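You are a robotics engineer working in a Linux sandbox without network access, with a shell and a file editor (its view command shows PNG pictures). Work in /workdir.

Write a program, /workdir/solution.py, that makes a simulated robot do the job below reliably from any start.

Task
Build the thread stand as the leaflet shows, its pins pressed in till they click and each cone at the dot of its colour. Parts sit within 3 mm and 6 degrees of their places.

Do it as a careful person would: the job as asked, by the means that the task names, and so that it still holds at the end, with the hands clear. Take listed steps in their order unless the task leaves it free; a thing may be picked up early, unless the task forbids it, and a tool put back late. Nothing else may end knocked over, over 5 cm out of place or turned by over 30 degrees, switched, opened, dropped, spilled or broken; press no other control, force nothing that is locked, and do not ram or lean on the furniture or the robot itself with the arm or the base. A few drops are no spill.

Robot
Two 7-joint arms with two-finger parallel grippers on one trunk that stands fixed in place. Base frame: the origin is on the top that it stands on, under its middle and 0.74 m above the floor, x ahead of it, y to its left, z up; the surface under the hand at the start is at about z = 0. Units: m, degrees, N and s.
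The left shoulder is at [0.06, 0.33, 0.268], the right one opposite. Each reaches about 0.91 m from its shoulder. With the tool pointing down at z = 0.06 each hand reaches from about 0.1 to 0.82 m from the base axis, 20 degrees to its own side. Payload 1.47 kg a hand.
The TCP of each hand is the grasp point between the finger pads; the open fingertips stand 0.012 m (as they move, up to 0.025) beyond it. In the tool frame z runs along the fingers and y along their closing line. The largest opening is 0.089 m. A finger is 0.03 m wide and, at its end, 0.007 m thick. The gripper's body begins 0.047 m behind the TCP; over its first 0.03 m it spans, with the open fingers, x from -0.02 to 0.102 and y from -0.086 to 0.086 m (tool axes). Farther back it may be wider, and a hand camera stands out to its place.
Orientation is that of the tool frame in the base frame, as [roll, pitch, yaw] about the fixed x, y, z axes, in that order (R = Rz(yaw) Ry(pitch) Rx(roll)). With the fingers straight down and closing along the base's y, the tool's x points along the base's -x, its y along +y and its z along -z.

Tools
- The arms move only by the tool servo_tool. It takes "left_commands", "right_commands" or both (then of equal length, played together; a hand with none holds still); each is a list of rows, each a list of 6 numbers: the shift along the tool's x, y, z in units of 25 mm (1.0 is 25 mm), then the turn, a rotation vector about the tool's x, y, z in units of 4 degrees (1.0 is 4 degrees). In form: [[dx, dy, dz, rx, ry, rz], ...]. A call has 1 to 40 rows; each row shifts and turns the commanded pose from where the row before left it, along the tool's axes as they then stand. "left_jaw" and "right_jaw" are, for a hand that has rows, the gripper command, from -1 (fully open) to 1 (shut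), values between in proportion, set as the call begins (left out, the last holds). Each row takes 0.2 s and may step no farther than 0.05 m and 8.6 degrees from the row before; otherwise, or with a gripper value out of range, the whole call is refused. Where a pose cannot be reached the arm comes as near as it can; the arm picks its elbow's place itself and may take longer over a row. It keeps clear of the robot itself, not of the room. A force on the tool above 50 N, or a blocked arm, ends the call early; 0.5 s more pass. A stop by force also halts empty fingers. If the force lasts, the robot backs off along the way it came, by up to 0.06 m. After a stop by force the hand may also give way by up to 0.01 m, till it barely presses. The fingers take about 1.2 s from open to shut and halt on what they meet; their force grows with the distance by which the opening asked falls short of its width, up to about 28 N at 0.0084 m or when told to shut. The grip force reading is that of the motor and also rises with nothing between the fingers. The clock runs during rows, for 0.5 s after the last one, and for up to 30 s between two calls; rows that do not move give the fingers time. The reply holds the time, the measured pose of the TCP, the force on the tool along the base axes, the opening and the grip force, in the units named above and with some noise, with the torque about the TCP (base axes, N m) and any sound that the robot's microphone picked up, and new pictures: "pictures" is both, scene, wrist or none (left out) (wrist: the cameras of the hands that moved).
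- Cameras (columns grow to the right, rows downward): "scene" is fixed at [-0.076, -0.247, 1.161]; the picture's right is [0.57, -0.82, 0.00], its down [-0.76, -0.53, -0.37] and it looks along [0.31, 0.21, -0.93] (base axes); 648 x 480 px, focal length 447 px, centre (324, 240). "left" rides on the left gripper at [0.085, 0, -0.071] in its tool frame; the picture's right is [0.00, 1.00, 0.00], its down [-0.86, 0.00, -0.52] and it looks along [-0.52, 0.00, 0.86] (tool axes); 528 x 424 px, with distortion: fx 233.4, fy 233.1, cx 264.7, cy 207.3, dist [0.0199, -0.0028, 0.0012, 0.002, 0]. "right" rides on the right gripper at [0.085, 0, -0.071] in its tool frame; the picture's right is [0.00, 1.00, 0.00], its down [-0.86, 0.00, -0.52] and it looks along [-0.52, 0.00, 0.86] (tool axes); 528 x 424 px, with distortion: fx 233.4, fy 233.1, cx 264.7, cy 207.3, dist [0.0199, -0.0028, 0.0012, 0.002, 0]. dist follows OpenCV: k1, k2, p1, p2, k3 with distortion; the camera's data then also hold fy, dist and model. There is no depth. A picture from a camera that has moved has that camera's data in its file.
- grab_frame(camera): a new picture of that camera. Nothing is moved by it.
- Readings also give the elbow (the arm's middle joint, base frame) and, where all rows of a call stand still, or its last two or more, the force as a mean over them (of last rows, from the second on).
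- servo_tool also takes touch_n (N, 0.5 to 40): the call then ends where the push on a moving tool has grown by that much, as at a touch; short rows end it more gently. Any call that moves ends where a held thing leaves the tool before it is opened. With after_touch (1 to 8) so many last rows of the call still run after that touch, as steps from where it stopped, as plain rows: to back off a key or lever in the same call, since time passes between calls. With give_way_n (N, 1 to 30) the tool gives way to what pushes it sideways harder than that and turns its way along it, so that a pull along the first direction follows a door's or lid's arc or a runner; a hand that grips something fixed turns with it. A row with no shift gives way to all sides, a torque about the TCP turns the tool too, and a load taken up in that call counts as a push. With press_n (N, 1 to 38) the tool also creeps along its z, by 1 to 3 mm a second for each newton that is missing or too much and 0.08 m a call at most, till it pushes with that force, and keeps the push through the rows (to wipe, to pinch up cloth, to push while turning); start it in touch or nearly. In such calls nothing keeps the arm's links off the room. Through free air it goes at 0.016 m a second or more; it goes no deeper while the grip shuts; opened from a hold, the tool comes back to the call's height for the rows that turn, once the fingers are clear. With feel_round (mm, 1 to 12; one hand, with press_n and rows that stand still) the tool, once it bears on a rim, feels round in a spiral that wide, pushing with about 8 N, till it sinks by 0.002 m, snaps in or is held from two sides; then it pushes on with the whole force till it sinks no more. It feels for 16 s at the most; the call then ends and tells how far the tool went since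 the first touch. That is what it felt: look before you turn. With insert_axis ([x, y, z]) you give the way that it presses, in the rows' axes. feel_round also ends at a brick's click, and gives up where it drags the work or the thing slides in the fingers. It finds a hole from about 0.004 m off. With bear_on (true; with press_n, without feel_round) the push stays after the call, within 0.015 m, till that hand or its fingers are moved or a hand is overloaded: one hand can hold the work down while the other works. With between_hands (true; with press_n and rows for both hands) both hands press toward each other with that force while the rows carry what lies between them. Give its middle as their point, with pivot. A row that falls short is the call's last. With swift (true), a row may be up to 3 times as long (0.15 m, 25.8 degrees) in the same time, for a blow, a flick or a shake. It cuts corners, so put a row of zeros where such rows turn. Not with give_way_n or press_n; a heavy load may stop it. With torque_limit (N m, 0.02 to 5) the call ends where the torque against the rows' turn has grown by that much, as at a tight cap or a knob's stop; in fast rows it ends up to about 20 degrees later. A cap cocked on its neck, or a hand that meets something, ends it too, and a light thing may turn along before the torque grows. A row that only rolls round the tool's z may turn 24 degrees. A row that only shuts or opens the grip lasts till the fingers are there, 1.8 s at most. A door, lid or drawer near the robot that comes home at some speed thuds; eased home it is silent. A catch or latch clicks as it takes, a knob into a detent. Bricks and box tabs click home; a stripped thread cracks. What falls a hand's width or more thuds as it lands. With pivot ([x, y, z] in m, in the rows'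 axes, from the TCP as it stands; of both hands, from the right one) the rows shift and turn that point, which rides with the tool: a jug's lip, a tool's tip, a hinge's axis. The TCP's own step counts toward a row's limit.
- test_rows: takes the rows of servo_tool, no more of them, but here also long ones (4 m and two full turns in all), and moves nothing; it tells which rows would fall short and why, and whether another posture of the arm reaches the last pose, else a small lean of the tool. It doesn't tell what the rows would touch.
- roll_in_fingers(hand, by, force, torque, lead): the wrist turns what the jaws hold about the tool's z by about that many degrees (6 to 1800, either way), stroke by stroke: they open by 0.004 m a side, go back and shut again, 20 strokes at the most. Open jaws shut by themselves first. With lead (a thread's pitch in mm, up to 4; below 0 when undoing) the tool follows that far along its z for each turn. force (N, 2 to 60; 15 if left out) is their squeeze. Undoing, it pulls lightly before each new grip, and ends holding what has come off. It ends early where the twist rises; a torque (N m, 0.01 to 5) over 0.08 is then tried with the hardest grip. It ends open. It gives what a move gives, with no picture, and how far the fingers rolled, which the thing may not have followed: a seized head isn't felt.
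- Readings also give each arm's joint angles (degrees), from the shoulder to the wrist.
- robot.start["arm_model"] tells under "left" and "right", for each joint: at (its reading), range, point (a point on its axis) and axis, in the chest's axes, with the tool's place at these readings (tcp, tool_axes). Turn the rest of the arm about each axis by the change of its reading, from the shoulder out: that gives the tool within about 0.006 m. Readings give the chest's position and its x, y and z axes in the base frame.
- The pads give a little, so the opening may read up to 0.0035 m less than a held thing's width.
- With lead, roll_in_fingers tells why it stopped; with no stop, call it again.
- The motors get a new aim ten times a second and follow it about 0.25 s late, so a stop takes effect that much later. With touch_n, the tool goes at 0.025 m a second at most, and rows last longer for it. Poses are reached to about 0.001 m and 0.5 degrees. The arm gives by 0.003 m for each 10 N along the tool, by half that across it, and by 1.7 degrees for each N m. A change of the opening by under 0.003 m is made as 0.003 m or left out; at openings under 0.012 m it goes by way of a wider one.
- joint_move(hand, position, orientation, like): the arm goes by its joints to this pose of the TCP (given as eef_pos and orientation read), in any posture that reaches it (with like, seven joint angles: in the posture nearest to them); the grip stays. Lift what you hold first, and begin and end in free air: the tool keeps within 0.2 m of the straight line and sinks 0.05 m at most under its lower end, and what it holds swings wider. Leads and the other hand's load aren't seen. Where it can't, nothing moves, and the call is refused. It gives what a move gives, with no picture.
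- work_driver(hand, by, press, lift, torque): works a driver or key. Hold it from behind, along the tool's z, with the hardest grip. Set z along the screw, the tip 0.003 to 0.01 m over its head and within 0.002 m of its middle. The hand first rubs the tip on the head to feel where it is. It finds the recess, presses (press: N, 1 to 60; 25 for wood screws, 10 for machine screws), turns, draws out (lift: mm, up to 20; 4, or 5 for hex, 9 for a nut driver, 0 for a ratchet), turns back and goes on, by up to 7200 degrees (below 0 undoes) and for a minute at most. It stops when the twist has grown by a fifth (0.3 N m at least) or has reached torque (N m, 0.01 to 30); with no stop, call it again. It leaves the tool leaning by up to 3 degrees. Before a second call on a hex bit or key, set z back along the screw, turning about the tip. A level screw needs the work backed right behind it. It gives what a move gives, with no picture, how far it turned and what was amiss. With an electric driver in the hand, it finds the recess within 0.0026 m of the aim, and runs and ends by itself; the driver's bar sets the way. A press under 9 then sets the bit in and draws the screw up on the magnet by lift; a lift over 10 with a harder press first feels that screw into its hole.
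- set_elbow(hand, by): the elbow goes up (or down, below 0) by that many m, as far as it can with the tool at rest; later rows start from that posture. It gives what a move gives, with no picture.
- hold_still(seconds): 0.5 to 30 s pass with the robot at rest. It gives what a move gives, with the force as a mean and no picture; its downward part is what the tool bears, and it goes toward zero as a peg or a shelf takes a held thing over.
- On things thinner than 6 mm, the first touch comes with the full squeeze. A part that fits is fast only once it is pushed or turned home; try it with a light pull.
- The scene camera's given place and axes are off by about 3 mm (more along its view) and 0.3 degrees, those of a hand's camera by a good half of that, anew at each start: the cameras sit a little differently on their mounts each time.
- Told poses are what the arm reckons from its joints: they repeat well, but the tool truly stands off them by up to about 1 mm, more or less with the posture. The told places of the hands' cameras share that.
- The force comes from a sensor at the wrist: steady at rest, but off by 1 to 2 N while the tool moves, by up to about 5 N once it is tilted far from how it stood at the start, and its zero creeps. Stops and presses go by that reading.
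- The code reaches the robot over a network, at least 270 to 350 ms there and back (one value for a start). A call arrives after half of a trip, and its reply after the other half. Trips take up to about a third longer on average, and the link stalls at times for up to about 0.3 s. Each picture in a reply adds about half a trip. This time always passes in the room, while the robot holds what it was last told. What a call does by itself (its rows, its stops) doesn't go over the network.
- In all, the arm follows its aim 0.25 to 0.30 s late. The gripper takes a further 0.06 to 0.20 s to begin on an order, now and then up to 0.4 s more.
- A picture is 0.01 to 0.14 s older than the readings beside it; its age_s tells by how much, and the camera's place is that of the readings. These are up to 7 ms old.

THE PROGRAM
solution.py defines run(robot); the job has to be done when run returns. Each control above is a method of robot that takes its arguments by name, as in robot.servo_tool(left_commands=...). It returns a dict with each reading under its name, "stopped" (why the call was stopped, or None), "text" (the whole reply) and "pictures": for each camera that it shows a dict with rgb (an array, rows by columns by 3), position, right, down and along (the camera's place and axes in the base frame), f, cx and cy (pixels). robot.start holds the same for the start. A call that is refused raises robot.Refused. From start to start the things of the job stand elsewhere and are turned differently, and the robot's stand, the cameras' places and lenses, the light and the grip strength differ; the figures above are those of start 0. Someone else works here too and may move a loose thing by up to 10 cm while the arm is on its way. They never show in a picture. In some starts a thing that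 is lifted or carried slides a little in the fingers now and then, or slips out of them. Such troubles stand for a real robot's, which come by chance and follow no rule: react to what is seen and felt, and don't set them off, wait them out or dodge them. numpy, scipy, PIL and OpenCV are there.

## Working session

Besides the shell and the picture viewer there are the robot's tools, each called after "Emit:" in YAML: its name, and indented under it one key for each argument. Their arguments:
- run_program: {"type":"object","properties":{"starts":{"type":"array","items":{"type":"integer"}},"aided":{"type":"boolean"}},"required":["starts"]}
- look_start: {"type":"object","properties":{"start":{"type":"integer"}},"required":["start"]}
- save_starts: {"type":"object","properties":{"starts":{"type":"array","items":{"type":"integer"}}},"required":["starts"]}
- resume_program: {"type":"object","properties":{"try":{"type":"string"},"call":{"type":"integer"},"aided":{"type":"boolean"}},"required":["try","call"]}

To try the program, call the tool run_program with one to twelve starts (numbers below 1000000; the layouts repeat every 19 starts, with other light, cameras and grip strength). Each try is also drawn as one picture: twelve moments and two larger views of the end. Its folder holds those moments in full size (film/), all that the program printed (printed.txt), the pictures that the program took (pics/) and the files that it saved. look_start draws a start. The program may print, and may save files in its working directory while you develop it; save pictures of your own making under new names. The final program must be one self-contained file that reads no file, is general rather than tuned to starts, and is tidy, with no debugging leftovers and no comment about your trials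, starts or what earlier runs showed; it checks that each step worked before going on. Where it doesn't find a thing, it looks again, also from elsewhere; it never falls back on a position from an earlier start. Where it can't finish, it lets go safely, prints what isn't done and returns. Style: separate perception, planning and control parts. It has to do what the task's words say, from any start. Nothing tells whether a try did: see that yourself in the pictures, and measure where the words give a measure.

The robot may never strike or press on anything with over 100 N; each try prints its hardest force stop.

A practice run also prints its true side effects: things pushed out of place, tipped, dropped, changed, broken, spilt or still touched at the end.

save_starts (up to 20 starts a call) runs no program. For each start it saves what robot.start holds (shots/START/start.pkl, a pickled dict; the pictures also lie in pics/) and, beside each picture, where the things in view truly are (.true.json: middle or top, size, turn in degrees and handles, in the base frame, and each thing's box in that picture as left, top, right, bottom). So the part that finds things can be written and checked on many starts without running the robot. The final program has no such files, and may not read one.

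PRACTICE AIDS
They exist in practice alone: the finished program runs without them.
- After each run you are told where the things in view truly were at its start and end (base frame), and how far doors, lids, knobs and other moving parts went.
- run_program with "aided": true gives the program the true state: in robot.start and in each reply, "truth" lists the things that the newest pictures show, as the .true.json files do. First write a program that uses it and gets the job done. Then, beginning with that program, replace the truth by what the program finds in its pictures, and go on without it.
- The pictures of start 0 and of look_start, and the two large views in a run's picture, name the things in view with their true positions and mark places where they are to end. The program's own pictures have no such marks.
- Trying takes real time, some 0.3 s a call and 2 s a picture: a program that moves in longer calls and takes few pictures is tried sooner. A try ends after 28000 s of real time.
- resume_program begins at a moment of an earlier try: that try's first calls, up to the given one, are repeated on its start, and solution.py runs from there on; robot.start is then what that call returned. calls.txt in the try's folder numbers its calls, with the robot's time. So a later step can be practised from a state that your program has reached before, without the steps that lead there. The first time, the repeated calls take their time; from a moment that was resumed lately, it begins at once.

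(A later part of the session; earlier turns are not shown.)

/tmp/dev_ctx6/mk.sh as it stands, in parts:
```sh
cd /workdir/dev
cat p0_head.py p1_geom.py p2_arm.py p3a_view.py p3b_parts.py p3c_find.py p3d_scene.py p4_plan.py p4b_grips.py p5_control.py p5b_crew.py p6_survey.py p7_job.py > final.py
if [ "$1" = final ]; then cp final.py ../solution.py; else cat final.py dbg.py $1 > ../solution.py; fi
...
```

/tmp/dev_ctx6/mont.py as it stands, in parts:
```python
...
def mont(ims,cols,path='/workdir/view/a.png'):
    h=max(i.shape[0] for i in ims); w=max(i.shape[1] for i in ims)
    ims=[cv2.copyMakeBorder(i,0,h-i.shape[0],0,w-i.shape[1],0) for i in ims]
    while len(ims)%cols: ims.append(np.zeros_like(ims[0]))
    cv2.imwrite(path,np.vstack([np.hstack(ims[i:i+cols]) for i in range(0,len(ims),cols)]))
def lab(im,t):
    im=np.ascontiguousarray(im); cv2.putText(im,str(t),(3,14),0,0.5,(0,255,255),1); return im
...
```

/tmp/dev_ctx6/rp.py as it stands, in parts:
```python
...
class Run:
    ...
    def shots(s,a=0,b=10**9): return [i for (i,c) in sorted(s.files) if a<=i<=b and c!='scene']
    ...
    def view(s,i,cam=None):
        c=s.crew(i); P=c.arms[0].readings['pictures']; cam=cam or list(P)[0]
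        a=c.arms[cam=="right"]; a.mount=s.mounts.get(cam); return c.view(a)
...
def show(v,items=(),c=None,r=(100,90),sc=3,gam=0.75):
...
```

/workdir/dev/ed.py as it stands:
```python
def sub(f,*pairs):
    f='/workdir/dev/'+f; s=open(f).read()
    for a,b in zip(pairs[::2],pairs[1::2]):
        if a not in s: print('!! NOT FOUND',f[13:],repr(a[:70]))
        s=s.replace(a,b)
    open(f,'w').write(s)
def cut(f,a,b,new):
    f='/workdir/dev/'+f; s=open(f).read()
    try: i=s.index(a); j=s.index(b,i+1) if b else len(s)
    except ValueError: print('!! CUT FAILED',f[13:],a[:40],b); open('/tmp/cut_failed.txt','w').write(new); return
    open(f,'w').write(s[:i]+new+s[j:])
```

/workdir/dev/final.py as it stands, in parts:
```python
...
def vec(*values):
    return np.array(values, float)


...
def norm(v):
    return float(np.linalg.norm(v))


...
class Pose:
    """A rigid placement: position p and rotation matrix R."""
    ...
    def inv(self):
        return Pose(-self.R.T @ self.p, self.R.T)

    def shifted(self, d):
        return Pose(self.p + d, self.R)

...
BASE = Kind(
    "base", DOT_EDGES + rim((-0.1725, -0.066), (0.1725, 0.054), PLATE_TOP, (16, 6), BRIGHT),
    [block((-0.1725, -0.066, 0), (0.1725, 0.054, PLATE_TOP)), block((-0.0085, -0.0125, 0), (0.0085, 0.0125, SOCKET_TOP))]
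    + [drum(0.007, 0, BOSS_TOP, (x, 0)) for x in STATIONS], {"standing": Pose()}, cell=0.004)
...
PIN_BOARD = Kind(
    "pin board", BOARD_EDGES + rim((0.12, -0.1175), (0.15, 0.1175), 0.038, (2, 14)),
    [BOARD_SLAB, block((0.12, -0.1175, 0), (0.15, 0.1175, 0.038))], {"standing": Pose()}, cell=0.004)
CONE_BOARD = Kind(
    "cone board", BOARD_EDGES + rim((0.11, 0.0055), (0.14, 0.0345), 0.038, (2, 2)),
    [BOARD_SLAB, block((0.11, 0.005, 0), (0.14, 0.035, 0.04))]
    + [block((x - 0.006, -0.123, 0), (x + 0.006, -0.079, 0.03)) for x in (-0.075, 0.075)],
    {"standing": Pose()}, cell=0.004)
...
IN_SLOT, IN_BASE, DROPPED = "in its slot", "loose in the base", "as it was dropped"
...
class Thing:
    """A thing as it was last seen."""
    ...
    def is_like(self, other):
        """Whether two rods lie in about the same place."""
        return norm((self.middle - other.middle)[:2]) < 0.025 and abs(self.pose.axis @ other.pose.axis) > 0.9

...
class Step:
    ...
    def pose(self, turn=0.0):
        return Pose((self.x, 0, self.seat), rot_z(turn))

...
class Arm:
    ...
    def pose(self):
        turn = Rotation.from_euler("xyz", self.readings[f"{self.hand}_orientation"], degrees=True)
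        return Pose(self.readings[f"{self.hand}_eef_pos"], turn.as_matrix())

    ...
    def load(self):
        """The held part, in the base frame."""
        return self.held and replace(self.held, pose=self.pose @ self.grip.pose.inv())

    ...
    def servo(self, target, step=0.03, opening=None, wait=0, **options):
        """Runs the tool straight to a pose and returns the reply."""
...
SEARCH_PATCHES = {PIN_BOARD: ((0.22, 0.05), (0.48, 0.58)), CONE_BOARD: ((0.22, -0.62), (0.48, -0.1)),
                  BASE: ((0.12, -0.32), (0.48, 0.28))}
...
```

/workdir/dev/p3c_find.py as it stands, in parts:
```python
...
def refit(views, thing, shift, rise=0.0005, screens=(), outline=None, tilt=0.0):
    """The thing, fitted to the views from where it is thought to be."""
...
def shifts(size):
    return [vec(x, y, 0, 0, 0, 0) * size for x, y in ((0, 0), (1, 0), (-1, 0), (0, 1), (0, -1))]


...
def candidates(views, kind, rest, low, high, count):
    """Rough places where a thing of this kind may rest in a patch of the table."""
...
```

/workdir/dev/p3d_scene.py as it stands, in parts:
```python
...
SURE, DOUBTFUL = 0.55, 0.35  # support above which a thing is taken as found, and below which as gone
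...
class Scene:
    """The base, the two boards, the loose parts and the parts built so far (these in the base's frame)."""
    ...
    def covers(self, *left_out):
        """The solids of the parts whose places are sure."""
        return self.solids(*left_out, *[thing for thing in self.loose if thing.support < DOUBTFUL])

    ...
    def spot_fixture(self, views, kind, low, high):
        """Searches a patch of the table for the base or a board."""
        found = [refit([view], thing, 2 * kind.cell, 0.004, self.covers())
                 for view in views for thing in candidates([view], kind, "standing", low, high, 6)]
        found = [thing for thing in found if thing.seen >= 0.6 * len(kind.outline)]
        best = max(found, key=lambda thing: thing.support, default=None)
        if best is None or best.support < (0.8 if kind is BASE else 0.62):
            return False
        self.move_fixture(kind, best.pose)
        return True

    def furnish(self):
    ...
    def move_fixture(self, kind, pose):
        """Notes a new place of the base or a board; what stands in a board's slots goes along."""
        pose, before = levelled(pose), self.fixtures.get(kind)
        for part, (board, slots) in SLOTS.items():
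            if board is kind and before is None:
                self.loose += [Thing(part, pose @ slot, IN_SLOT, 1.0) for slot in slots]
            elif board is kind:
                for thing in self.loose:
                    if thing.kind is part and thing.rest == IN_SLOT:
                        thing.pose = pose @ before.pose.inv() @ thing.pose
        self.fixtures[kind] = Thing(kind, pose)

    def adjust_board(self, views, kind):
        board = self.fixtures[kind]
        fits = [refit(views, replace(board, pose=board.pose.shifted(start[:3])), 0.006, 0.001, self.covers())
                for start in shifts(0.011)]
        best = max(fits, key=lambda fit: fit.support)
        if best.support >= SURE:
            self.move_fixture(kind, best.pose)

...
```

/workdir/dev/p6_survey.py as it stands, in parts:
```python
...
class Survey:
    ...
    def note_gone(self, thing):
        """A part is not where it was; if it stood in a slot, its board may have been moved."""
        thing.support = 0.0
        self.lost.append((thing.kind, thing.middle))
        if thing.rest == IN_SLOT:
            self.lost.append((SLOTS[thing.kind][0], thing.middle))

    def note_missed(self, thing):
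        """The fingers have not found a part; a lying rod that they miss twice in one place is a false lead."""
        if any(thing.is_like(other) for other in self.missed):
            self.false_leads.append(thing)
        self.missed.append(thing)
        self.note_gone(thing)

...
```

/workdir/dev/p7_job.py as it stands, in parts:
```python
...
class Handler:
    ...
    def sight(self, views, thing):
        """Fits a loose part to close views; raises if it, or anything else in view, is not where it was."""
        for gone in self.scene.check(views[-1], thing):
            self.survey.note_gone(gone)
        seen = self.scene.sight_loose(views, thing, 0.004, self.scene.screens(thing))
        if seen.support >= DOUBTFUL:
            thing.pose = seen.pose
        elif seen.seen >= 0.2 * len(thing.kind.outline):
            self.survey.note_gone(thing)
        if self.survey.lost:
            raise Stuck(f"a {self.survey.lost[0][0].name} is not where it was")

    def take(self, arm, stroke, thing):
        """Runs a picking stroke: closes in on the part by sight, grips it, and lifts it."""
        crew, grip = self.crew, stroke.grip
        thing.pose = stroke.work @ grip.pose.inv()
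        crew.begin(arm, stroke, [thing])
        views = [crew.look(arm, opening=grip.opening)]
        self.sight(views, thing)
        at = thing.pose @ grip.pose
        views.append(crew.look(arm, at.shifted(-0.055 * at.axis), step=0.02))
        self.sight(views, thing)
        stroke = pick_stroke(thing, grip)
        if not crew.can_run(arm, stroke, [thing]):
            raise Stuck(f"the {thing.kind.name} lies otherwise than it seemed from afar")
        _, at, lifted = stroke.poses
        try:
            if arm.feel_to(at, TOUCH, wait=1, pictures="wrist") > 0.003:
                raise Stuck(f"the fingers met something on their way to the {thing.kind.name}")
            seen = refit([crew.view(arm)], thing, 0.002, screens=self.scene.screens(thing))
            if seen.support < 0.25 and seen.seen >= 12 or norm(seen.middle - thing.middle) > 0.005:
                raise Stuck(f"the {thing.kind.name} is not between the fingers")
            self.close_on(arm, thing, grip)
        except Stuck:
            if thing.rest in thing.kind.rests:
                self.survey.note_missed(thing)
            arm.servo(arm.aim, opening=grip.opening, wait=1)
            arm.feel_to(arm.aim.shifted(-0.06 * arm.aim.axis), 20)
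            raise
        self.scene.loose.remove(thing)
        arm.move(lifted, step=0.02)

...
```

```bash
cd /workdir/dev; cat p3b_parts.py p3c_find.py
```

```text
# =====================================================================================
# Perception: the parts and the boards that they come on
# =====================================================================================

STATIONS = (-0.135, -0.055, 0.055, 0.135)
DOT_Y, PLATE_TOP, BOSS_TOP, SOCKET_TOP, BOARD_TOP = -0.048, 0.017, 0.029, 0.047, 0.009


def joined(outlines):
    outlines = list(outlines)
    return sum(outlines[1:], outlines[0])


def rim(low, high, z, counts, tone=ANY, face=1):
    """The four edges of a level rectangle."""
    (x0, y0), (x1, y1), up = low, high, face * EZ
    return joined([crease((x0, y0, z), (x1, y0, z), counts[0], up, up, tone, -EY),
                   crease((x0, y1, z), (x1, y1, z), counts[0], up, up, tone, EY),
                   crease((x0, y0, z), (x0, y1, z), counts[1], up, up, tone, -EX),
                   crease((x1, y0, z), (x1, y1, z), counts[1], up, up, tone, EX)])


def on_its_side(height, middle, slope=0.0):
    """Rest of a part whose axis lies along -x, its point at `middle` being `height` over the top."""
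    return Pose((0, 0, height), rot_y(-np.pi / 2 - slope)) @ Pose((0, 0, -middle))


@dataclass(eq=False)
class Kind:
    """A kind of thing. Its frame lies in the middle of its foot, with z up as it is built in.

    `beyond` continues a rod's edges past its ends: an edge that runs on there belongs to something else."""
    name: str
    outline: Outline
    solids: list
    rests: dict
    height: float = 0.0
    is_round: bool = False
    hull: np.ndarray = None
    cell: float = 0.0015
    beyond: Outline = None

    @property
    def radius(self):
        return max(norm(s.half[:2]) if not s.corner else s.corner for s in self.solids)

    @property
    def half_length(self):
        return max(self.height / 2, self.radius)


PIN = Kind(
    "spool pin",
    flanks((0.0045, 0.012), (0.0045, 0.095), 16) + flanks((0.0026, 0.0), (0.0026, 0.008), 3)
    + ring(0.0027, 0.097, 6) + ring(0.0024, 0.0, 8, face=-1, wall=0) + ring(0.0043, 0.012, 10, face=-1, wall=0),
    [drum(0.0045, 0, 0.097)], {"lying": on_its_side(0.0045, 0.0485)}, 0.097, True,
    beads((0, 0, 0.004), (0, 0, 0.093), 0.005, 0.008),
    beyond=joined(flanks((0.0045, z), (0.0045, z + 0.024), 4) for z in (-0.028, 0.101)))

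PAD = Kind(
    "felt pad",
    disc_edge(0.0279, 0.008, 32, DARK) + disc_edge(0.0085, 0.008, 12, BRIGHT, is_hole=True),
    [drum(0.027, 0, 0.008)], {"standing": Pose()}, 0.008, True,
    np.array([(0.022 * np.cos(a), 0.022 * np.sin(a), 0.004, 0.006) for a in np.arange(16) * np.pi / 8]))

HOLDER = Kind(
    "cone holder",
    ring(0.0143, 0.04, 20, BRIGHT) + ring(0.0048, 0.04, 12, DARK) + flanks((0.0185, 0.002), (0.0146, 0.038), 5)
    + ring(0.0187, 0.0, 20, face=-1, wall=0.1),
    [drum(0.0195, 0, 0.02), drum(0.0172, 0.02, 0.04)],
    {"standing": Pose(), "lying": on_its_side(0.016, 0.02, 0.105), "upside down": Pose((0, 0, 0.04), FLIP)},
    0.04, True, np.array([(0, 0, 0.012, 0.0215), (0, 0, 0.028, 0.018)]))

CONE = Kind(
    "cone",
    ring(0.011, 0.11, 16, wall=0) + ring(0.0072, 0.11, 14, DARK) + ring(0.0188, 0.099, 20, wall=0.1)
    + flanks((0.0272, 0.014), (0.019, 0.097), 12) + ring(0.0255, 0.0, 20, face=-1, wall=0.1),
    [drum(0.028, 0, 0.035), drum(0.0255, 0.035, 0.068), drum(0.0222, 0.068, 0.1), drum(0.0115, 0.1, 0.11)],
    {"standing": Pose(), "lying": on_its_side(0.0225, 0.055, 0.095)}, 0.11, True,
    np.array([(0, 0, z, 0.0295 - 0.1 * z) for z in (0.018, 0.036, 0.054, 0.072, 0.092)]
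             + [(0.02 * np.cos(a), 0.02 * np.sin(a), 0.006, 0.008) for a in np.arange(10) * np.pi / 5]))

THREAD = joined(ring(0.0286 - 0.099 * z, z, 10, face=0, wall=0.1) for z in (0.03, 0.055, 0.08))

MAST = Kind(
    "mast", box_edges((-0.004, -0.008, 0), (0.004, 0.008, 0.2), (2, 3, 14)),
    [block((-0.004, -0.008, 0), (0.004, 0.008, 0.2))],
    {"lying": on_its_side(0.004, 0.1), "on edge": on_its_side(0.008, 0.1) @ Pose(R=rot_z(np.pi / 2))},
    0.2, False, beads((0, 0, 0.008), (0, 0, 0.192), 0.009, 0.01), 0.002,
    joined(box_edges((-0.004, -0.008, z), (0.004, 0.008, z + 0.032), (0, 0, 3)) for z in (-0.038, 0.206)))

GUIDE = Kind(
    "guide",
    box_edges((-0.148, -0.0125, 0.018), (0.148, 0.0125, 0.026), (16, 3, 0))
    + joined(ring(0.0052, 0.0265, 8, WARM, at=(x, 0)) for x in STATIONS)
    + rim((-0.0085, -0.0125), (0.0085, 0.0125), 0, (2, 3), face=-1)
    + rim((-0.0048, -0.0088), (0.0048, 0.0088), 0, (2, 3), face=-1),
    [block((-0.148, -0.0125, 0.018), (0.148, 0.0125, 0.027)), block((-0.0085, -0.0125, 0), (0.0085, 0.0125, 0.018))],
    {"standing": Pose(), "upside down": Pose((0, 0, 0.0265), FLIP),
     "on edge": Pose((0, 0.013, 0.0125), rot_x(np.pi / 2))}, 0.026, False,
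    np.vstack([beads((-0.142, y, 0.022), (0.142, y, 0.022), 0.008, 0.014) for y in (-0.006, 0.006)]
              + [beads((0, -0.004, 0.009), (0, 0.004, 0.009), 0.011)]), 0.003)

DOT_EDGES = joined(ring(0.011, PLATE_TOP, 24, DARK, at=(x, DOT_Y)) for x in STATIONS)
BOSS_HOLES = joined(ring(0.00407, BOSS_TOP, 10, DARK, at=(x, 0)) for x in STATIONS)
PLATE_COLOUR = np.float32([1.0, 0.98, 0.89])
PLATE_FACE = joined(ring(0.015, PLATE_TOP, 6, at=(x, 0.03)) for x in STATIONS)
DOTS = [ring(0.005, PLATE_TOP, 8, at=(x, DOT_Y)) for x in STATIONS]
BASE = Kind(
    "base", DOT_EDGES + rim((-0.1725, -0.066), (0.1725, 0.054), PLATE_TOP, (16, 6), BRIGHT),
    [block((-0.1725, -0.066, 0), (0.1725, 0.054, PLATE_TOP)), block((-0.0085, -0.0125, 0), (0.0085, 0.0125, SOCKET_TOP))]
    + [drum(0.007, 0, BOSS_TOP, (x, 0)) for x in STATIONS], {"standing": Pose()}, cell=0.004)

BOARD_EDGES = rim((-0.16, -0.135), (0.16, 0.135), BOARD_TOP, (20, 16), WARM)
BOARD_SLAB = block((-0.16, -0.135, 0), (0.16, 0.135, BOARD_TOP))
PIN_BOARD = Kind(
    "pin board", BOARD_EDGES + rim((0.12, -0.1175), (0.15, 0.1175), 0.038, (2, 14)),
    [BOARD_SLAB, block((0.12, -0.1175, 0), (0.15, 0.1175, 0.038))], {"standing": Pose()}, cell=0.004)
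CONE_BOARD = Kind(
    "cone board", BOARD_EDGES + rim((0.11, 0.0055), (0.14, 0.0345), 0.038, (2, 2)),
    [BOARD_SLAB, block((0.11, 0.005, 0), (0.14, 0.035, 0.04))]
    + [block((x - 0.006, -0.123, 0), (x + 0.006, -0.079, 0.03)) for x in (-0.075, 0.075)],
    {"standing": Pose()}, cell=0.004)
SLOTS = {PIN: (PIN_BOARD, [Pose((0.135, y, BOARD_TOP)) for y in (-0.1005, -0.0335, 0.0335, 0.1005)]),
         MAST: (CONE_BOARD, [Pose((0.125, 0.02, BOARD_TOP), rot_z(np.pi / 2))])}
IN_SLOT, IN_BASE, DROPPED = "in its slot", "loose in the base", "as it was dropped"
NEEDED = {PIN: 4, PAD: 4, HOLDER: 4, CONE: 4, MAST: 1, GUIDE: 1}

TABLE = block((-2, -2, -1), (2, 2, 0))
TABLE_WIDTH_FROM_PIN_BOARD = 0.975
AROUND_PIN_BOARD = [
    block((-2, 0.3, -1), (2, 2, 2)),  # side wall
    block((0.435, -2, -1), (2, 2, 2)),  # front wall
    Solid(Pose((0.281, 0.045, 0.125), rot_y(0.55)), vec(0.02, 0.22, 0.165)),  # leaflet
    block((0.172, -0.48, 0), (0.435, -0.19, 0.11)),  # tub
    block((0.153, -0.497, 0.05), (0.435, -0.172, 0.088))]  # its rim
HEAD_POST = ([drum(0.05, 0, 0.09, (0.003, 0)), block((-0.13, -0.031, 0.088), (0.076, 0.031, 0.118)),
              Solid(Pose((-0.0925, 0, 0.425), rot_y(-0.291)), vec(0.03, 0.03, 0.34), 0.03),
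              drum(0.11, 0.69, 0.91, (-0.16, 0))])
UNKNOWN_ROOM = [block((-2, -2, -1), (-0.3, 2, 2)), block((-2, -2, -1), (-0.14, 2, 0.25)),
                block((-2, -2, -1), (0, -0.7, 2)), block((-2, -2, -1), (2, -0.92, 2)), block((-2, -2, 0.95), (2, 2, 2))]
COLUMNS = [drum(0.064, 0, 0.02, SHOULDER[hand][:2]) for hand in HANDS]


@dataclass(eq=False)
class Thing:
    """A thing as it was last seen."""
    kind: Kind
    pose: Pose
    rest: str = "standing"
    support: float = 0.0
    seen: int = 0
    hue: float = None

    @property
    def middle(self):
        return self.pose @ vec(0, 0, self.kind.height / 2)

    @property
    def solids(self):
        return [solid.moved(self.pose) for solid in self.kind.solids]

    def placed(self, frame):
        return replace(self, pose=frame @ self.pose)

    def is_like(self, other):
        """Whether two rods lie in about the same place."""
        return norm((self.middle - other.middle)[:2]) < 0.025 and abs(self.pose.axis @ other.pose.axis) > 0.9

    def end_for_end(self):
        return replace(self, pose=self.pose @ Pose((0, 0, self.kind.height), rot_x(np.pi)))


# =====================================================================================
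# Perception: finding things on the table
# =====================================================================================

RUN_ON = 0.6  # how much edges that run on past a rod's ends count against it


class TopView:
    """The edges of several pictures, laid onto level planes over a patch of the table."""

    def __init__(self, views, low, high, cell):
        self.views, self.cell = views, cell
        self.grid = np.stack(np.meshgrid(np.arange(low[0], high[0], cell), np.arange(low[1], high[1], cell),
                                         indexing="ij"), -1).astype(np.float32)
        self._planes = {}

    def image_of(self, view, z):
        """A view's logarithmic colours on the plane at a height, and which cells it shows."""
        points = np.dstack([self.grid[::4, ::4], np.full(self.grid[::4, ::4].shape[:2], z)])
        sparse = np.dstack([view.project(points), unit(view.pose.p - points)[..., 2]]).astype(np.float32)
        rows, columns = np.indices(self.grid.shape[:2], np.float32) / 4
        u, v, steepness = cv2.split(cv2.remap(sparse, columns, rows, cv2.INTER_LINEAR, borderMode=cv2.BORDER_REPLICATE))
        seen = (cv2.remap(view.clear, u, v, cv2.INTER_NEAREST) > 0) & (steepness > 0.5)
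        blur = 0.4 * self.cell * view.focal[0] / max(view.pose.p[2] - z, 0.05)
        return cv2.remap(cv2.GaussianBlur(np.log(view.rgb + 20), (0, 0), blur), u, v, cv2.INTER_LINEAR), seen

    def _edges_of(self, view, z):
        image, seen = self.image_of(view, z)
        image = cv2.GaussianBlur(image, (0, 0), 0.7)
        gx, gy = cv2.Sobel(image, cv2.CV_32F, 0, 1, scale=1 / 8), cv2.Sobel(image, cv2.CV_32F, 1, 0, scale=1 / 8)
        xx, yy, xy = (cv2.transform(product, np.full((1, 3), 1 / 3)) for product in (gx * gx, gy * gy, gx * gy))
        energy = xx + yy + np.float32(0.015 ** 2)
        planes = [(xx - yy) / energy, 2 * xy / energy]
        for tone in (BRIGHT, WARM):
            sx, sy = cv2.transform(gx, tone[None]), cv2.transform(gy, tone[None])
            length = np.sqrt(sx * sx + sy * sy + np.float32(0.025 ** 2))
            planes += [sx / length, sy / length]
        return np.stack(planes + [np.ones_like(energy)]) * seen

    def planes(self, z):
        """Doubled edge direction, slope of brightness and slope of warmth at a height, as means over the views."""
        level = round(z / 0.0045)
        if level not in self._planes:
            total = sum(self._edges_of(view, 0.0045 * level) for view in self.views)
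            self._planes[level] = total[:-1] / np.maximum(total[-1], 1)
        return self._planes[level]

    def scores(self, outline, most=56):
        """How well the outline, seen from above, fits with its origin over each cell."""
        points, along, outward, visible = outline.seen_from(vec(0, 0, 10))
        chosen = np.flatnonzero(visible & (np.abs(along[:, 2]) < 0.5))
        chosen = chosen[np.linspace(0, len(chosen) - 1, min(most, len(chosen))).round().astype(int)]
        total = np.zeros(self.grid.shape[:2], np.float32)
        for k in chosen:
            normal = unit(vec(along[k, 1], -along[k, 0]))
            nx, ny = normal if normal @ outward[k, :2] > 0 else -normal
            bright, warm = outline.tone[k] @ BRIGHT, outline.tone[k] @ WARM
            weights = (0, 0, -bright * nx, -bright * ny, -warm * nx, -warm * ny) if outline.tone[k].any() else (
                nx * nx - ny * ny, 2 * nx * ny)
            shift = np.round(points[k, :2] / self.cell).astype(int)
            source, target = (tuple(slice(max(s * d, 0), max(size + min(s * d, 0), 0))
                                    for d, size in zip(shift, total.shape)) for s in (1, -1))
            for plane, weight in zip(self.planes(points[k, 2]), weights):
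                if abs(weight) > 0.01 and total[target].size:
                    cv2.scaleAdd(plane[source], weight, total[target], total[target])
        return total / len(chosen)

    def peaks(self, kind, poses, count):
        """The best places of a kind of thing that stands in one of the poses, shifted over the patch."""
        best, which = np.full(self.grid.shape[:2], -1, np.float32), np.zeros(self.grid.shape[:2], int)
        for index, pose in enumerate(poses):
            score = self.scores(kind.outline.moved(pose))
            if kind.beyond:
                score -= RUN_ON * np.maximum(self.scores(kind.beyond.moved(pose)), 0)
            which[score > best] = index
            best = np.maximum(best, score)
        tops = np.argwhere((best == ndimage.maximum_filter(best, 7)) & (best > 0.2))
        tops = tops[np.argsort(-best[tuple(tops.T)])[:count]]
        return [poses[which[i, j]].shifted(vec(*self.grid[i, j], 0)) for i, j in tops]


def headings_for(kind, rest):
    """The turns about the vertical under which a thing at rest has to be looked for."""
    if kind.is_round and rest != "lying":
        return [0.0]
    span = {BASE: 2 * np.pi, HOLDER: 2 * np.pi, CONE: 2 * np.pi}.get(kind, 2 * np.pi if rest == "on edge" else np.pi)
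    turns = np.arange(0, span, 2.5 * kind.cell / kind.half_length)
    return turns[turns < 0.9] - 0.45 if kind in (PIN_BOARD, CONE_BOARD) else turns


def frame_of(thing):
    """A level frame in a resting thing's middle, with x along a lying one."""
    x, y, _ = thing.pose.R @ thing.kind.rests.get(thing.rest, Pose()).R[0]
    return Pose(thing.middle, rot_z(np.arctan2(y, x)))


def laid_flat(thing, level):
    """The thing as it rests if nothing but one level bears it."""
    pose = Pose(R=frame_of(thing).R) @ thing.kind.rests[thing.rest]
    shift = thing.middle - pose @ vec(0, 0, thing.kind.height / 2)
    return replace(thing, pose=pose.shifted(vec(*shift[:2], level)))


def play_of(thing, shift, rise, tilt):
    """Prior spread of a resting thing's pose in its frame; a round one does not turn about its axis."""
    play = vec(shift, shift, rise, tilt, tilt, shift / thing.kind.half_length)
    if thing.kind.is_round:
        play[3 if thing.rest == "lying" else 5] = 0
    return play


def refit(views, thing, shift, rise=0.0005, screens=(), outline=None, tilt=0.0):
    """The thing, fitted to the views from where it is thought to be."""
    depth = min(norm(view.pose.p - thing.middle) for view in views)
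    reaches = np.geomspace(np.clip(1.5 * shift * views[0].focal[0] / depth, 2, 10), 1.5, 3)
    fit = fit_outline(views, outline or thing.kind.outline, thing.pose, play_of(thing, shift, rise, tilt),
                      frame_of(thing), reaches, screens)
    return replace(thing, pose=fit.pose, support=fit.support, seen=fit.seen)


def shifts(size):
    return [vec(x, y, 0, 0, 0, 0) * size for x, y in ((0, 0), (1, 0), (-1, 0), (0, 1), (0, -1))]


def tilts(angle, rise=0.0):
    return [np.roll(start, 3) + vec(0, 0, rise * start.any(), 0, 0, 0) for start in shifts(angle)]


def likeliest(favourite, rivals, margin):
    """The favourite among some fits, unless a rival has that much more support."""
    return max([favourite, *rivals], key=lambda thing: thing.support + margin * (thing is favourite))


def weight_of(fit, bonus=0.0):
    """How much speaks for a fit, against others of which more or less is in view."""
    return fit.seen * (fit.support - 0.3 + bonus)


def refit_widely(views, thing, frame, play, starts, screens=()):
    """Fits a thing that may have slid or tipped, from several `starts` (changes about `frame`).

    The first start is the likeliest; another has to fit clearly better."""
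    fits = [fit_outline(views, thing.kind.outline, nudged(thing.pose, start, frame), play, frame, (4, 3, 2, 1.5),
                        screens) for start in starts if not start[play == 0].any()]
    best = max(fits, key=lambda fit: weight_of(fit, 0.08 * (fit is fits[0])))
    return replace(thing, pose=best.pose, support=best.support, seen=best.seen)


def refit_held(views, thing, frame, screens=()):
    """Fits a held part, which can only slide and turn between the pads; `frame` has the tool's axes there.

    A pin that was found lying may be the other way round."""
    lengthwise, play = frame.R.T @ thing.pose.axis, vec(0.0012, 0.0008, 0.002, 0.01, 0.04, 0.01)
    lever = np.linalg.norm(thing.pose @ thing.kind.hull[:, :3] - frame.p, axis=1).max()
    turns = [0] + [side * turn for turn in np.arange(0, 0.27, min(0.0045 / lever, 0.12))[1:] for side in (-1, 1)]
    starts = [vec(*(slide * lengthwise), 0, turn, 0) for slide in (0, -0.005, 0.005) for turn in turns]
    best = refit_widely(views, thing, frame, play, starts, screens)
    if thing.kind is PIN and thing.rest == "lying":
        best = likeliest(best, [refit_widely(views, best.end_for_end(), frame, play, starts[:1])], 0.04)
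    return best


def candidates(views, kind, rest, low, high, count):
    """Rough places where a thing of this kind may rest in a patch of the table."""
    top = TopView(views, low - kind.half_length, high + kind.half_length, kind.cell)
    level = 0.0045 if kind.height else 0.0
    poses = [Pose((0, 0, level), rot_z(turn)) @ kind.rests[rest] for turn in headings_for(kind, rest)]
    found = [Thing(kind, pose.raised(-level), rest) for pose in top.peaks(kind, poses, 2 * count)]
    return [thing for thing in found if (low < thing.middle[:2]).all() and (thing.middle[:2] < high).all()][:count]


def shine_of(image):
    """How well a pin along the rows fits at each cell (1 mm): a grey shine between two dark rims, that ends with it."""
    image = cv2.blur(image, (7, 1))
    bright, warm, is_seen = image[..., 0], image[..., 1], image[..., 2] > 0.99
    rims = np.where(is_seen, bright, np.float32(99))
    shine = np.clip((bright - np.maximum(np.roll(rims, 4, 0), np.roll(rims, -4, 0))) / 0.1, 0, 1)
    shine *= is_seen & (warm < 0.17)
    ends = cv2.blur(shine, (21, 1))
    return cv2.blur(shine, (81, 1)) - RUN_ON * np.maximum(np.roll(ends, 63, 1), np.roll(ends, -63, 1))


def lying_pins(view, centre, radius):
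    """Rough places of pins that lie around a point, with their shine as their support."""
    top = TopView([view], centre[:2] - radius - 0.06, centre[:2] + radius + 0.06, 0.001)
    image, seen = top.image_of(view, 0.009)
    image = np.dstack([(image - np.log(view.tint)) @ np.column_stack([BRIGHT, WARM]), seen]).astype(np.float32)
    middle = (np.array(image.shape[1::-1]) - 1) / 2
    for turn in range(0, 180, 3):
        matrix = cv2.getRotationMatrix2D(middle.tolist(), turn, 1)
        score = shine_of(cv2.warpAffine(image, matrix, image.shape[1::-1]))
        for row, column in np.argwhere((score == cv2.dilate(score, np.ones((7, 61)))) & (score > 0.25)):
            y, x = cv2.invertAffineTransform(matrix) @ vec(column, row, 1) * 0.001 + top.grid[0, 0, ::-1]
            pose = Pose((x, y, 0.0045), rot_z(np.radians(90 - turn))) @ PIN.rests["lying"]
            yield Thing(PIN, pose, "lying", float(score[row, column]))


def lying_masts(view, centre, radius):
    """Rough places of a mast that lies around a point."""
    for rest in MAST.rests:
        for guess in candidates([view], MAST, rest, centre[:2] - radius, centre[:2] + radius, 5):
            yield less_run_on([view], refit([view], replace(guess, pose=guess.pose.raised(0.0045)), 0.004))


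def less_run_on(views, rod, screens=()):
    """The rod, with less support as far as its edges run on past either end."""
    beyond = rod.kind.beyond
    ends = [support_of(views, beyond[side * beyond.point[:, 2] > 0], rod.pose, screens) for side in (-1, 1)]
    return replace(rod, support=rod.support - RUN_ON * max(max(end.support - 0.2, 0) for end in ends))


def shows_both_sides(views, rod, screens):
    """Whether one of the views shows a pin's two flanks; a mast has edges enough to need no such proof."""
    flanks = [rod.kind.outline[side * rod.kind.outline.radius > 0.004] for side in (-1, 1)]
    fits = [[support_of([view], flank, rod.pose, screens) for flank in flanks] for view in views]
    return rod.kind is MAST or any(a.support + b.support > 0.84 and a.seen + b.seen >= 16 for a, b in fits)


def slid_to_level(view, rod, level):
    """A lying rod, moved along the line of sight until it lies on a level."""
    sight = rod.middle - view.pose.p
    return replace(rod, pose=rod.pose.shifted(sight * (laid_flat(rod, level).middle - rod.middle)[2] / sight[2]))


def crossed(sightings):
    """The rod behind two (view, rod) sightings, each of which is right but for its distance; None if there is none."""
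    eyes, rods = [view.pose.p for view, _ in sightings], [rod for _, rod in sightings]
    sights = [rod.middle - eye for eye, rod in zip(eyes, rods)]
    normals = [unit(np.cross(rod.pose.axis, sight)) for sight, rod in zip(sights, rods)]
    axis = np.cross(*normals)
    if norm(axis) < 0.3:
        return None
    middles = [eyes[i] + sights[i] * (normals[k] @ (eyes[k] - eyes[i])) / (normals[k] @ sights[i])
               for i, k in ((0, 1), (1, 0))]
    axis = unit(axis * (axis @ rods[0].pose.axis))
    if norm(middles[0] - middles[1]) > 0.025 or abs(axis[2]) > 0.6:
        return None
    turn = rot_between(rods[0].pose.axis, axis) @ rods[0].pose.R
    return replace(rods[0], pose=Pose(np.mean(middles, 0) - axis * rods[0].kind.height / 2, turn))


def ways_to_lie(rod):
    """A lying rod in each of the ways that look alike from afar: turned, or slid along itself."""
    if rod.kind is PIN:
        turned = rod.end_for_end()
    else:
        other, = (rest for rest in rod.kind.rests if rest != rod.rest)
        turned = replace(rod, pose=rod.pose @ Pose(R=rod.kind.rests[rod.rest].R.T @ rod.kind.rests[other].R), rest=other)
    return [replace(way, pose=way.pose @ Pose(slide * EZ)) for way in (rod, turned)
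            for slide in (0, -0.004, 0.004, -0.008, 0.008, -0.012, 0.012)]


def hue_gap(a, b):
    return np.abs((a - b + 180) % 360 - 180)


def colours_of(views, surface, pose):
    """The colours of a surface's points, wherever a view shows them."""
    colours = [np.zeros((0, 3))]
    for view in views:
        points, _, _, visible = surface.seen_from(pose.inv() @ view.pose.p)
        points = (pose @ points)[visible]
        points = points[view.shows(points)]
        if len(points):
            colours.append(view.colours(view.project(points)) / view.tint)
    return np.concatenate(colours).astype(np.float32)


def hue_of(colours, least_saturation):
    """The hue (degrees) that most of the colours share, or None."""
    if len(colours) < 5:
        return None
    hues, saturations, _ = cv2.cvtColor(np.maximum(colours, 0)[None], cv2.COLOR_RGB2HSV)[0].T
    alike = (hue_gap(hues[:, None], hues) < 15) & (saturations > least_saturation)
    best = np.argmax(alike.sum(1))
    return float(hues[best]) if alike[best].mean() > 0.55 else None
```

```bash
cd /workdir; head -c 1500 runs/021_start119/printed.txt; echo; dev/py <<'E'
from rp import *
R=Run('021_start119')
for f in glob.glob('/workdir/shots/5/pics/*left*.true.json'):
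    T=json.load(open(f)); T=T.get('things',T) if isinstance(T,dict) else T
    for t in T: print(t['name'],t.get('centre'),t.get('turn'))
ims=[]
for i in (0,27,29,31,181,185):
    try:
        v=R.view(i,'left')
    except Exception as e:
        print(i,e); continue
    its=[(PIN_BOARD.outline,Pose((0.3347,0.2654,0)),(0,0,255)),(PIN_BOARD.outline,Pose((0.365,0.265,0)),(0,255,0))]
    ims.append(lab(show(v,its,r=(264,212),sc=1,c=None),i))
mont(ims,3)
E
```

```text
felt pad 1: a cone holder is not where it was
cone 2: the cone has slipped out of the right hand
cone 2: the cone has slipped out of the right hand
The thread stand is built. cpu 74

thread stand base [0.273, -0.044, 0.024] None
felt pad [0.245, 0.32, 0.013] None
cone holder [0.42, 0.365, 0.029] None
blue overlocking cone [0.266, -0.428, 0.064] None
felt pad [0.245, 0.21, 0.013] None
cone holder [0.451, 0.505, 0.02] None
green overlocking cone [0.356, -0.443, 0.064] None
felt pad [0.333, 0.32, 0.013] None
cone holder [0.42, 0.231, 0.029] None
red overlocking cone [0.228, -0.186, 0.022] None
felt pad [0.333, 0.21, 0.013] None
cone holder [0.42, 0.164, 0.029] None
yellow overlocking cone [0.386, -0.301, 0.064] None
guide mast [0.49, -0.385, 0.109] None
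thread guide [0.365, -0.506, 0.023] None
spool pin [0.5, 0.365, 0.057] None
```

View /workdir/view/a.png

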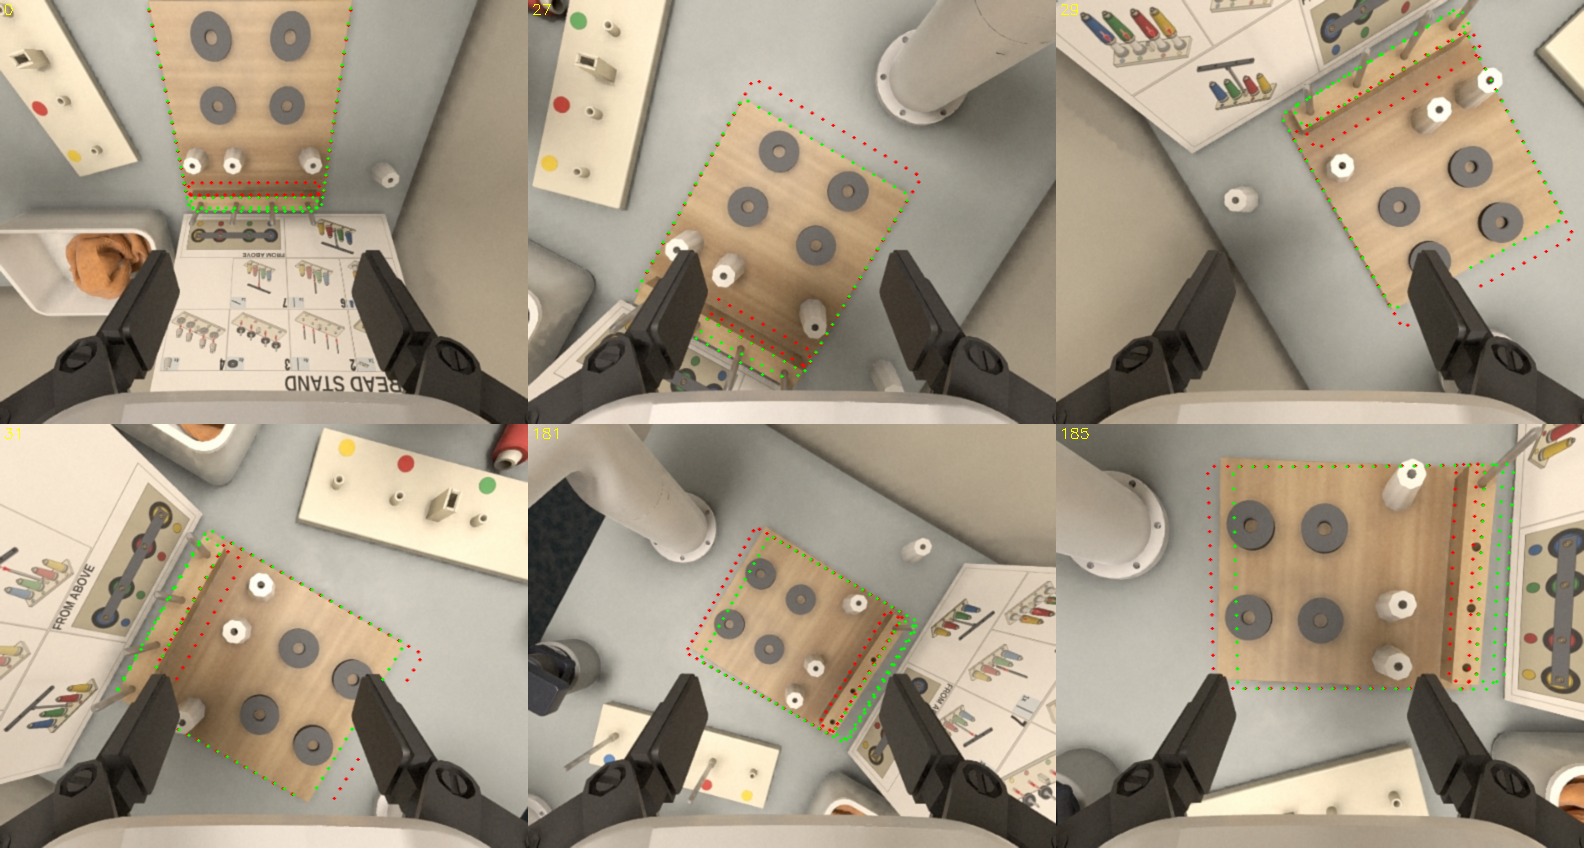

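```bash
cd /workdir; for k in pin mast; do echo $k; grep -h "sight \(spool pin\|mast\)/in " runs/02[01]_*/trace.txt runs/01[89]_*/trace.txt 2>/dev/null | grep $k | sed 's/.* s\(0\.[0-9]\).*/\1/' | sort | uniq -c | tr '\n' ' '; echo; done; grep -H "sight \(spool pin\|mast\)/in " runs/02[01]_*/trace.txt | grep " s0\.[3-6]" | grep -v start119 | cut -c1-170; grep -H "adjust_board\|spot_fixture pin" runs/021_*/trace.txt | grep "pin board" | cut -c1-120; dev/py <<'E'
from rp import *
R=Run('021_start119')
v=R.view(0,'left')
low,high=map(np.array,SEARCH_PATCHES[PIN_BOARD])
for t in candidates([v],PIN_BOARD,'standing',low,high,6):
    f=refit([v],t,2*PIN_BOARD.cell,0.004); print(t.pose.p*1e3,f.pose.p*1e3,round(f.support,2),f.seen,len(PIN_BOARD.outline))
V=[R.view(i,'left') for i in (27,29,31)]
m=vec(.3347,.2654)
t0=time.time()
for t in candidates(V,PIN_BOARD,'standing',m-0.07,m+0.07,4)+[Thing(PIN_BOARD,Pose((*m,0)))]:
    f=refit(V,t,0.006,0.001); print(t.pose.p*1e3,f.pose.p*1e3,round(f.support,2),f.seen)
print(time.time()-t0)
E
```

```text
pin
      5 0.3      11 0.4       6 0.5       8 0.6      54 0.7     157 0.8     172 0.9 
mast
      4 0.7      71 0.8       3 0.9 
runs/020_start100/trace.txt:   . #130 sight spool pin/in [499.8 294.5  57.2] s0.40/32 d [ 1.6 -0.8 -0.1] up1.00
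runs/020_start100/trace.txt:   . #131 sight spool pin/in [499.5 294.8  57.2] s0.65/64 d [-0.3  0.2 -0. ] up1.00
runs/020_start108/trace.txt:   . #55 sight spool pin/in [502.7  63.9  57.4] s0.42/32 d [ 0.9  0.5 -0.2] up1.00
runs/020_start108/trace.txt:   . #56 sight spool pin/in [502.9  63.7  57.4] s0.38/64 d [ 0.3 -0.1  0. ] up1.00
runs/020_start109/trace.txt:   . #269 sight spool pin/in [494.4 414.4  57.6] s0.61/32 d [-0.  -0.1 -0. ] up1.00 TRUE[ 1.6 -1.4 -0.6] t4
runs/020_start109/trace.txt:   . #270 sight spool pin/in [494.4 414.4  57.8] s0.62/64 d [-0.1 -0.   0.2] up1.00 TRUE[ 1.6 -1.4 -0.8] t4
runs/021_start112/trace.txt:   . #0 spot_fixture pin board [368.2 163.6   0. ]
runs/021_start112/trace.txt:   . #32 adjust_board pin board [364.5 162.3   0. ]
runs/021_start113/trace.txt:   . #0 spot_fixture pin board [313.3 218.9   0. ]
runs/021_start113/trace.txt:   . #30 adjust_board pin board [313.6 217.1   0. ]
runs/021_start114/trace.txt:   . #0 spot_fixture pin board [363.9 262.6   0. ]
runs/021_start114/trace.txt:   . #29 adjust_board pin board [364.2 264.    0. ]
runs/021_start115/trace.txt:   . #0 spot_fixture pin board False
runs/021_start115/trace.txt:   . #2 spot_fixture pin board [366.3 212.3   0. ]
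runs/021_start115/trace.txt:   . #32 adjust_board pin board [363.7 214.    0. ]
runs/021_start116/trace.txt:   . #0 spot_fixture pin board [367.5 267.2   0. ]
runs/021_start116/trace.txt:   . #33 adjust_board pin board [364.9 263.9   0. ]
runs/021_start117/trace.txt:   . #0 spot_fixture pin board [316.8 214.9   0. ]
runs/021_start117/trace.txt:   . #31 adjust_board pin board [315.  214.8   0. ]
runs/021_start118/trace.txt:   . #0 spot_fixture pin board [363.9 465.3   0. ]
runs/021_start118/trace.txt:   . #30 adjust_board pin board [366.1 465.4   0. ]
runs/021_start119/trace.txt:   . #0 spot_fixture pin board [334.7 265.4   0. ]
runs/021_start119/trace.txt:   . #31 adjust_board pin board [334.7 265.4   0. ]
runs/021_start119/trace.txt:   . #179 spot_fixture pin board False
runs/021_start119/trace.txt:   . #181 spot_fixture pin board [343.7 269.7   0. ]
runs/021_start119/trace.txt:   . #185 adjust_board pin board [343.9 269.7   0. ]
runs/021_start120/trace.txt:   . #0 spot_fixture pin board [365.3 216.2   0. ]
runs/021_start120/trace.txt:   . #28 adjust_board pin board [364.9 215.8   0. ]
runs/021_start121/trace.txt:   . #0 spot_fixture pin board [374.4 315.3   0. ]
runs/021_start121/trace.txt:   . #28 adjust_board pin board [364.9 315.4   0. ]
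runs/021_start122/trace.txt:   . #0 spot_fixture pin board [365.  465.8   0. ]
runs/021_start122/trace.txt:   . #30 adjust_board pin board [364.4 464.8   0. ]
runs/021_start123/trace.txt:   . #0 spot_fixture pin board [372.3 462.8   0. ]
runs/021_start123/trace.txt:   . #32 adjust_board pin board [364.4 465.3   0. ]
[366.66 264.66   0.  ] [371.94 265.38  -1.25] 0.67 104 104
[338.66 268.66   0.  ] [334.32 265.5   -1.43] 0.69 84 104
[418.66 268.66   0.  ] [415.73 265.33  -1.49] 0.53 104 104
[318.66 264.66   0.  ] [319.05 265.53  -1.31] 0.64 82 104
[402.66 264.66   0.  ] [401.79 265.36  -1.49] 0.55 104 104
[366.66 292.66   0.  ] [370.66 287.24   0.9 ] 0.36 86 104
[363.36 266.06   0.  ] [364.09 265.44  -0.9 ] 0.83 266
[335.36 266.06   0.  ] [333.98 265.47  -0.96] 0.53 259
[367.36 234.06   0.  ] [364.09 239.55  -0.72] 0.42 276
[367.36 202.06   0.  ] [364.08 207.24  -0.76] 0.37 268
[334.7 265.4   0. ] [333.99 265.45  -0.98] 0.53 259
0.11991214752197266
```

```bash
cd /workdir/dev; python3 - <<'E'
from ed import *
sub('p3d_scene.py','''        best = max(found, key=lambda thing: thing.support, default=None)
        if best is None or best.support < (0.8 if kind is BASE else 0.62):
            return False
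        self.move_fixture(kind, best.pose)
        return True
''','''        found = [thing for thing in found if thing.support >= (0.8 if kind is BASE else 0.62)]
        if found:
            self.move_fixture(kind, max(found, key=weight_of).pose)
        return bool(found)
''','''                    if thing.kind is part and thing.rest == IN_SLOT:
                        thing.pose = pose @ before.pose.inv() @ thing.pose
''','''                    if thing.kind is part and thing.rest == IN_SLOT:
                        thing.pose = pose @ min(slots, key=lambda slot: norm(before.pose @ slot.p - thing.pose.p))
''','''        board = self.fixtures[kind]
        fits = [refit(views, replace(board, pose=board.pose.shifted(start[:3])), 0.006, 0.001, self.covers())
                for start in shifts(0.011)]
        best = max(fits, key=lambda fit: fit.support)
        if best.support >= SURE:
''','''        """Fits a board to close views, from its known place and from those near it that the views suggest."""
        board = self.fixtures[kind]
        guesses = [board] + candidates(views, kind, "standing", board.pose.p[:2] - 0.08, board.pose.p[:2] + 0.08, 4)
        best = max((refit(views, guess, 0.006, 0.001, self.covers()) for guess in guesses), key=weight_of)
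        if best.support >= SURE:
''')
sub('p6_survey.py','''        """The fingers have not found a part; a lying rod that they miss twice in one place is a false lead."""
        if any(thing.is_like(other) for other in self.missed):
            self.false_leads.append(thing)
''','''        """A hand has not found a part; a lying rod that is missed twice in one place is a false lead."""
        if self.has_missed(thing):
            self.false_leads.append(thing)
''','''    def note_missed(self''','''    def has_missed(self, thing):
        return any(thing.is_like(other) for other in self.missed)

    def note_missed(self''')
sub('p7_job.py','''        """Fits a loose part to close views; raises if it, or anything else in view, is not where it was."""
''','''        """Fits a loose part to close views; raises if it, or anything else in view, is not where it was.

        An upright rod still fits half way when its board has been moved along the line of sight."""
''','''        if seen.support >= DOUBTFUL:
            thing.pose = seen.pose
        elif seen.seen >= 0.2 * len(thing.kind.outline):
            self.survey.note_gone(thing)
''','''        if seen.support >= (SURE if thing.rest == IN_SLOT and not self.survey.has_missed(thing) else DOUBTFUL):
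            thing.pose = seen.pose
        elif seen.seen >= 0.2 * len(thing.kind.outline):
            self.survey.note_missed(thing)
''','''            if thing.rest in thing.kind.rests:
                self.survey.note_missed(thing)
            arm.servo(arm.aim, opening=grip.opening, wait=1)
            arm.feel_to''','''            if thing.rest not in (IN_BASE, DROPPED):
                self.survey.note_missed(thing)
            arm.servo(arm.aim, opening=grip.opening, wait=1)
            arm.feel_to''')
E
cat mk.sh; sh mk.sh trace.py; cd ..; dev/py <<'E'
from rp import *
for d in sorted(glob.glob('runs/02[01]_*')+glob.glob('runs/019_*')):
    R=Run(os.path.basename(d))
    out=[]
    for kind in (PIN_BOARD,CONE_BOARD):
        m=re.search(r'#(\d+) adjust_board %s \[([^\]]*)\]'%kind.name,R.text)
        if not m: continue
        n=int(m[1]); cam='left' if kind is PIN_BOARD else 'right'
        I=[i for i in R.shots(0,n)][-3:]
        V=[R.view(i) for i in I]
        p=np.array(m[2].split(),float)/1e3
        sc=Scene(); sc.move_fixture(kind,Pose(p+vec(-0.03,0.01,0)))
        sc.adjust_board(V,kind); f=refit(V,sc.fixtures[kind],0.002,0.001)
        out.append(f'{(sc.fixtures[kind].pose.p-p)[:2]*1e3} s{f.support:.2f}')
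    print(os.path.basename(d),*out)
E
```

```text
cd /workdir/dev
cat p0_head.py p1_geom.py p2_arm.py p3a_view.py p3b_parts.py p3c_find.py p3d_scene.py p4_plan.py p4b_grips.py p5_control.py p5b_crew.py p6_survey.py p7_job.py > final.py
if [ "$1" = final ]; then cp final.py ../solution.py; else cat final.py dbg.py $1 > ../solution.py; fi
python3 -m pyflakes final.py 2>/dev/null; python3 -c "import final"
019_start88 [ 0.01 -0.11] s0.86 [0.05 0.09] s0.73
019_start89 [-0.05 -0.03] s0.82 [-0.02  0.04] s0.82
019_start90 [-0.03 -0.03] s0.83 [0.05 0.  ] s0.70
019_start91 [0.01 0.07] s0.75 [-0.05 -0.  ] s0.80
019_start92 [ 0.01 -0.03] s0.85 [-0.01 -0.04] s0.69
019_start93 [ 0.04 -0.01] s0.80 [-0.09  0.  ] s0.76
019_start94 [-0.   -0.04] s0.83 [0.11 0.07] s0.73
019_start95 [ 0.03 -0.04] s0.81 [ 0.01 -0.03] s0.81
019_start96 [-0.01  0.06] s0.79 [-0.12  0.07] s0.57
019_start97 [-0.02 -0.01] s0.81 [0.05 0.02] s0.78
019_start98 [0.04 0.01] s0.78 [ 0.05 -0.03] s0.75
019_start99 [0.06 0.04] s0.82 [-0.04  0.01] s0.77
020_start100 [ 0.01 -0.02] s0.83 [-0.01 -0.03] s0.79
020_start101 [-0.07  0.  ] s0.83 [-0.   -0.01] s0.83
020_start102 [-0.05  0.02] s0.83 [0.03 0.01] s0.76
020_start103 [0.03 0.06] s0.87 [ 0.06 -0.02] s0.82
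020_start104 [0.03 0.01] s0.85 [ 0.1  -0.01] s0.72
020_start105 [-0.01  0.03] s0.87 [ 0.01 -0.07] s0.79
020_start106 [-0.02  0.04] s0.83 [0.05 0.06] s0.74
020_start107 [0.03 0.08] s0.83 [-0.04  0.03] s0.71
020_start108 [0.01 0.09] s0.80 [-0.    0.01] s0.77
020_start109 [-0.06  0.03] s0.84 [ 0.01 -0.12] s0.72
020_start110 [ 0.03 -0.04] s0.84 [ 0.01 -0.  ] s0.80
020_start111 [-0.05 -0.  ] s0.82 [-0.02  0.02] s0.66
021_start112 [-0.01  0.01] s0.81 [ 0.02 -0.03] s0.76
021_start113 [-0.06 -0.02] s0.68 [ 0.05 -0.01] s0.74
021_start114 [ 0.05 -0.01] s0.84 [ 0.02 -0.01] s0.79
021_start115 [0.   0.04] s0.71 [0.02 0.03] s0.59
021_start116 [-0.07  0.05] s0.81 [-0.01  0.03] s0.84
021_start117 [0.   0.03] s0.74 [-0.07 -0.04] s0.82
021_start118 [-0.01  0.11] s0.82 [-0.04 -0.01] s0.88
021_start119 [29.4   0.05] s0.83 [ 0.08 -0.03] s0.80
021_start120 [-0.03  0.01] s0.79 [-0.01 -0.03] s0.81
021_start121 [-0.02 -0.02] s0.82 [-0.06 -0.04] s0.74
021_start122 [ 0.09 -0.01] s0.87 [ 0.04 -0.02] s0.75
021_start123 [-0.01  0.01] s0.84 [ 0.03 -0.03] s0.75
```

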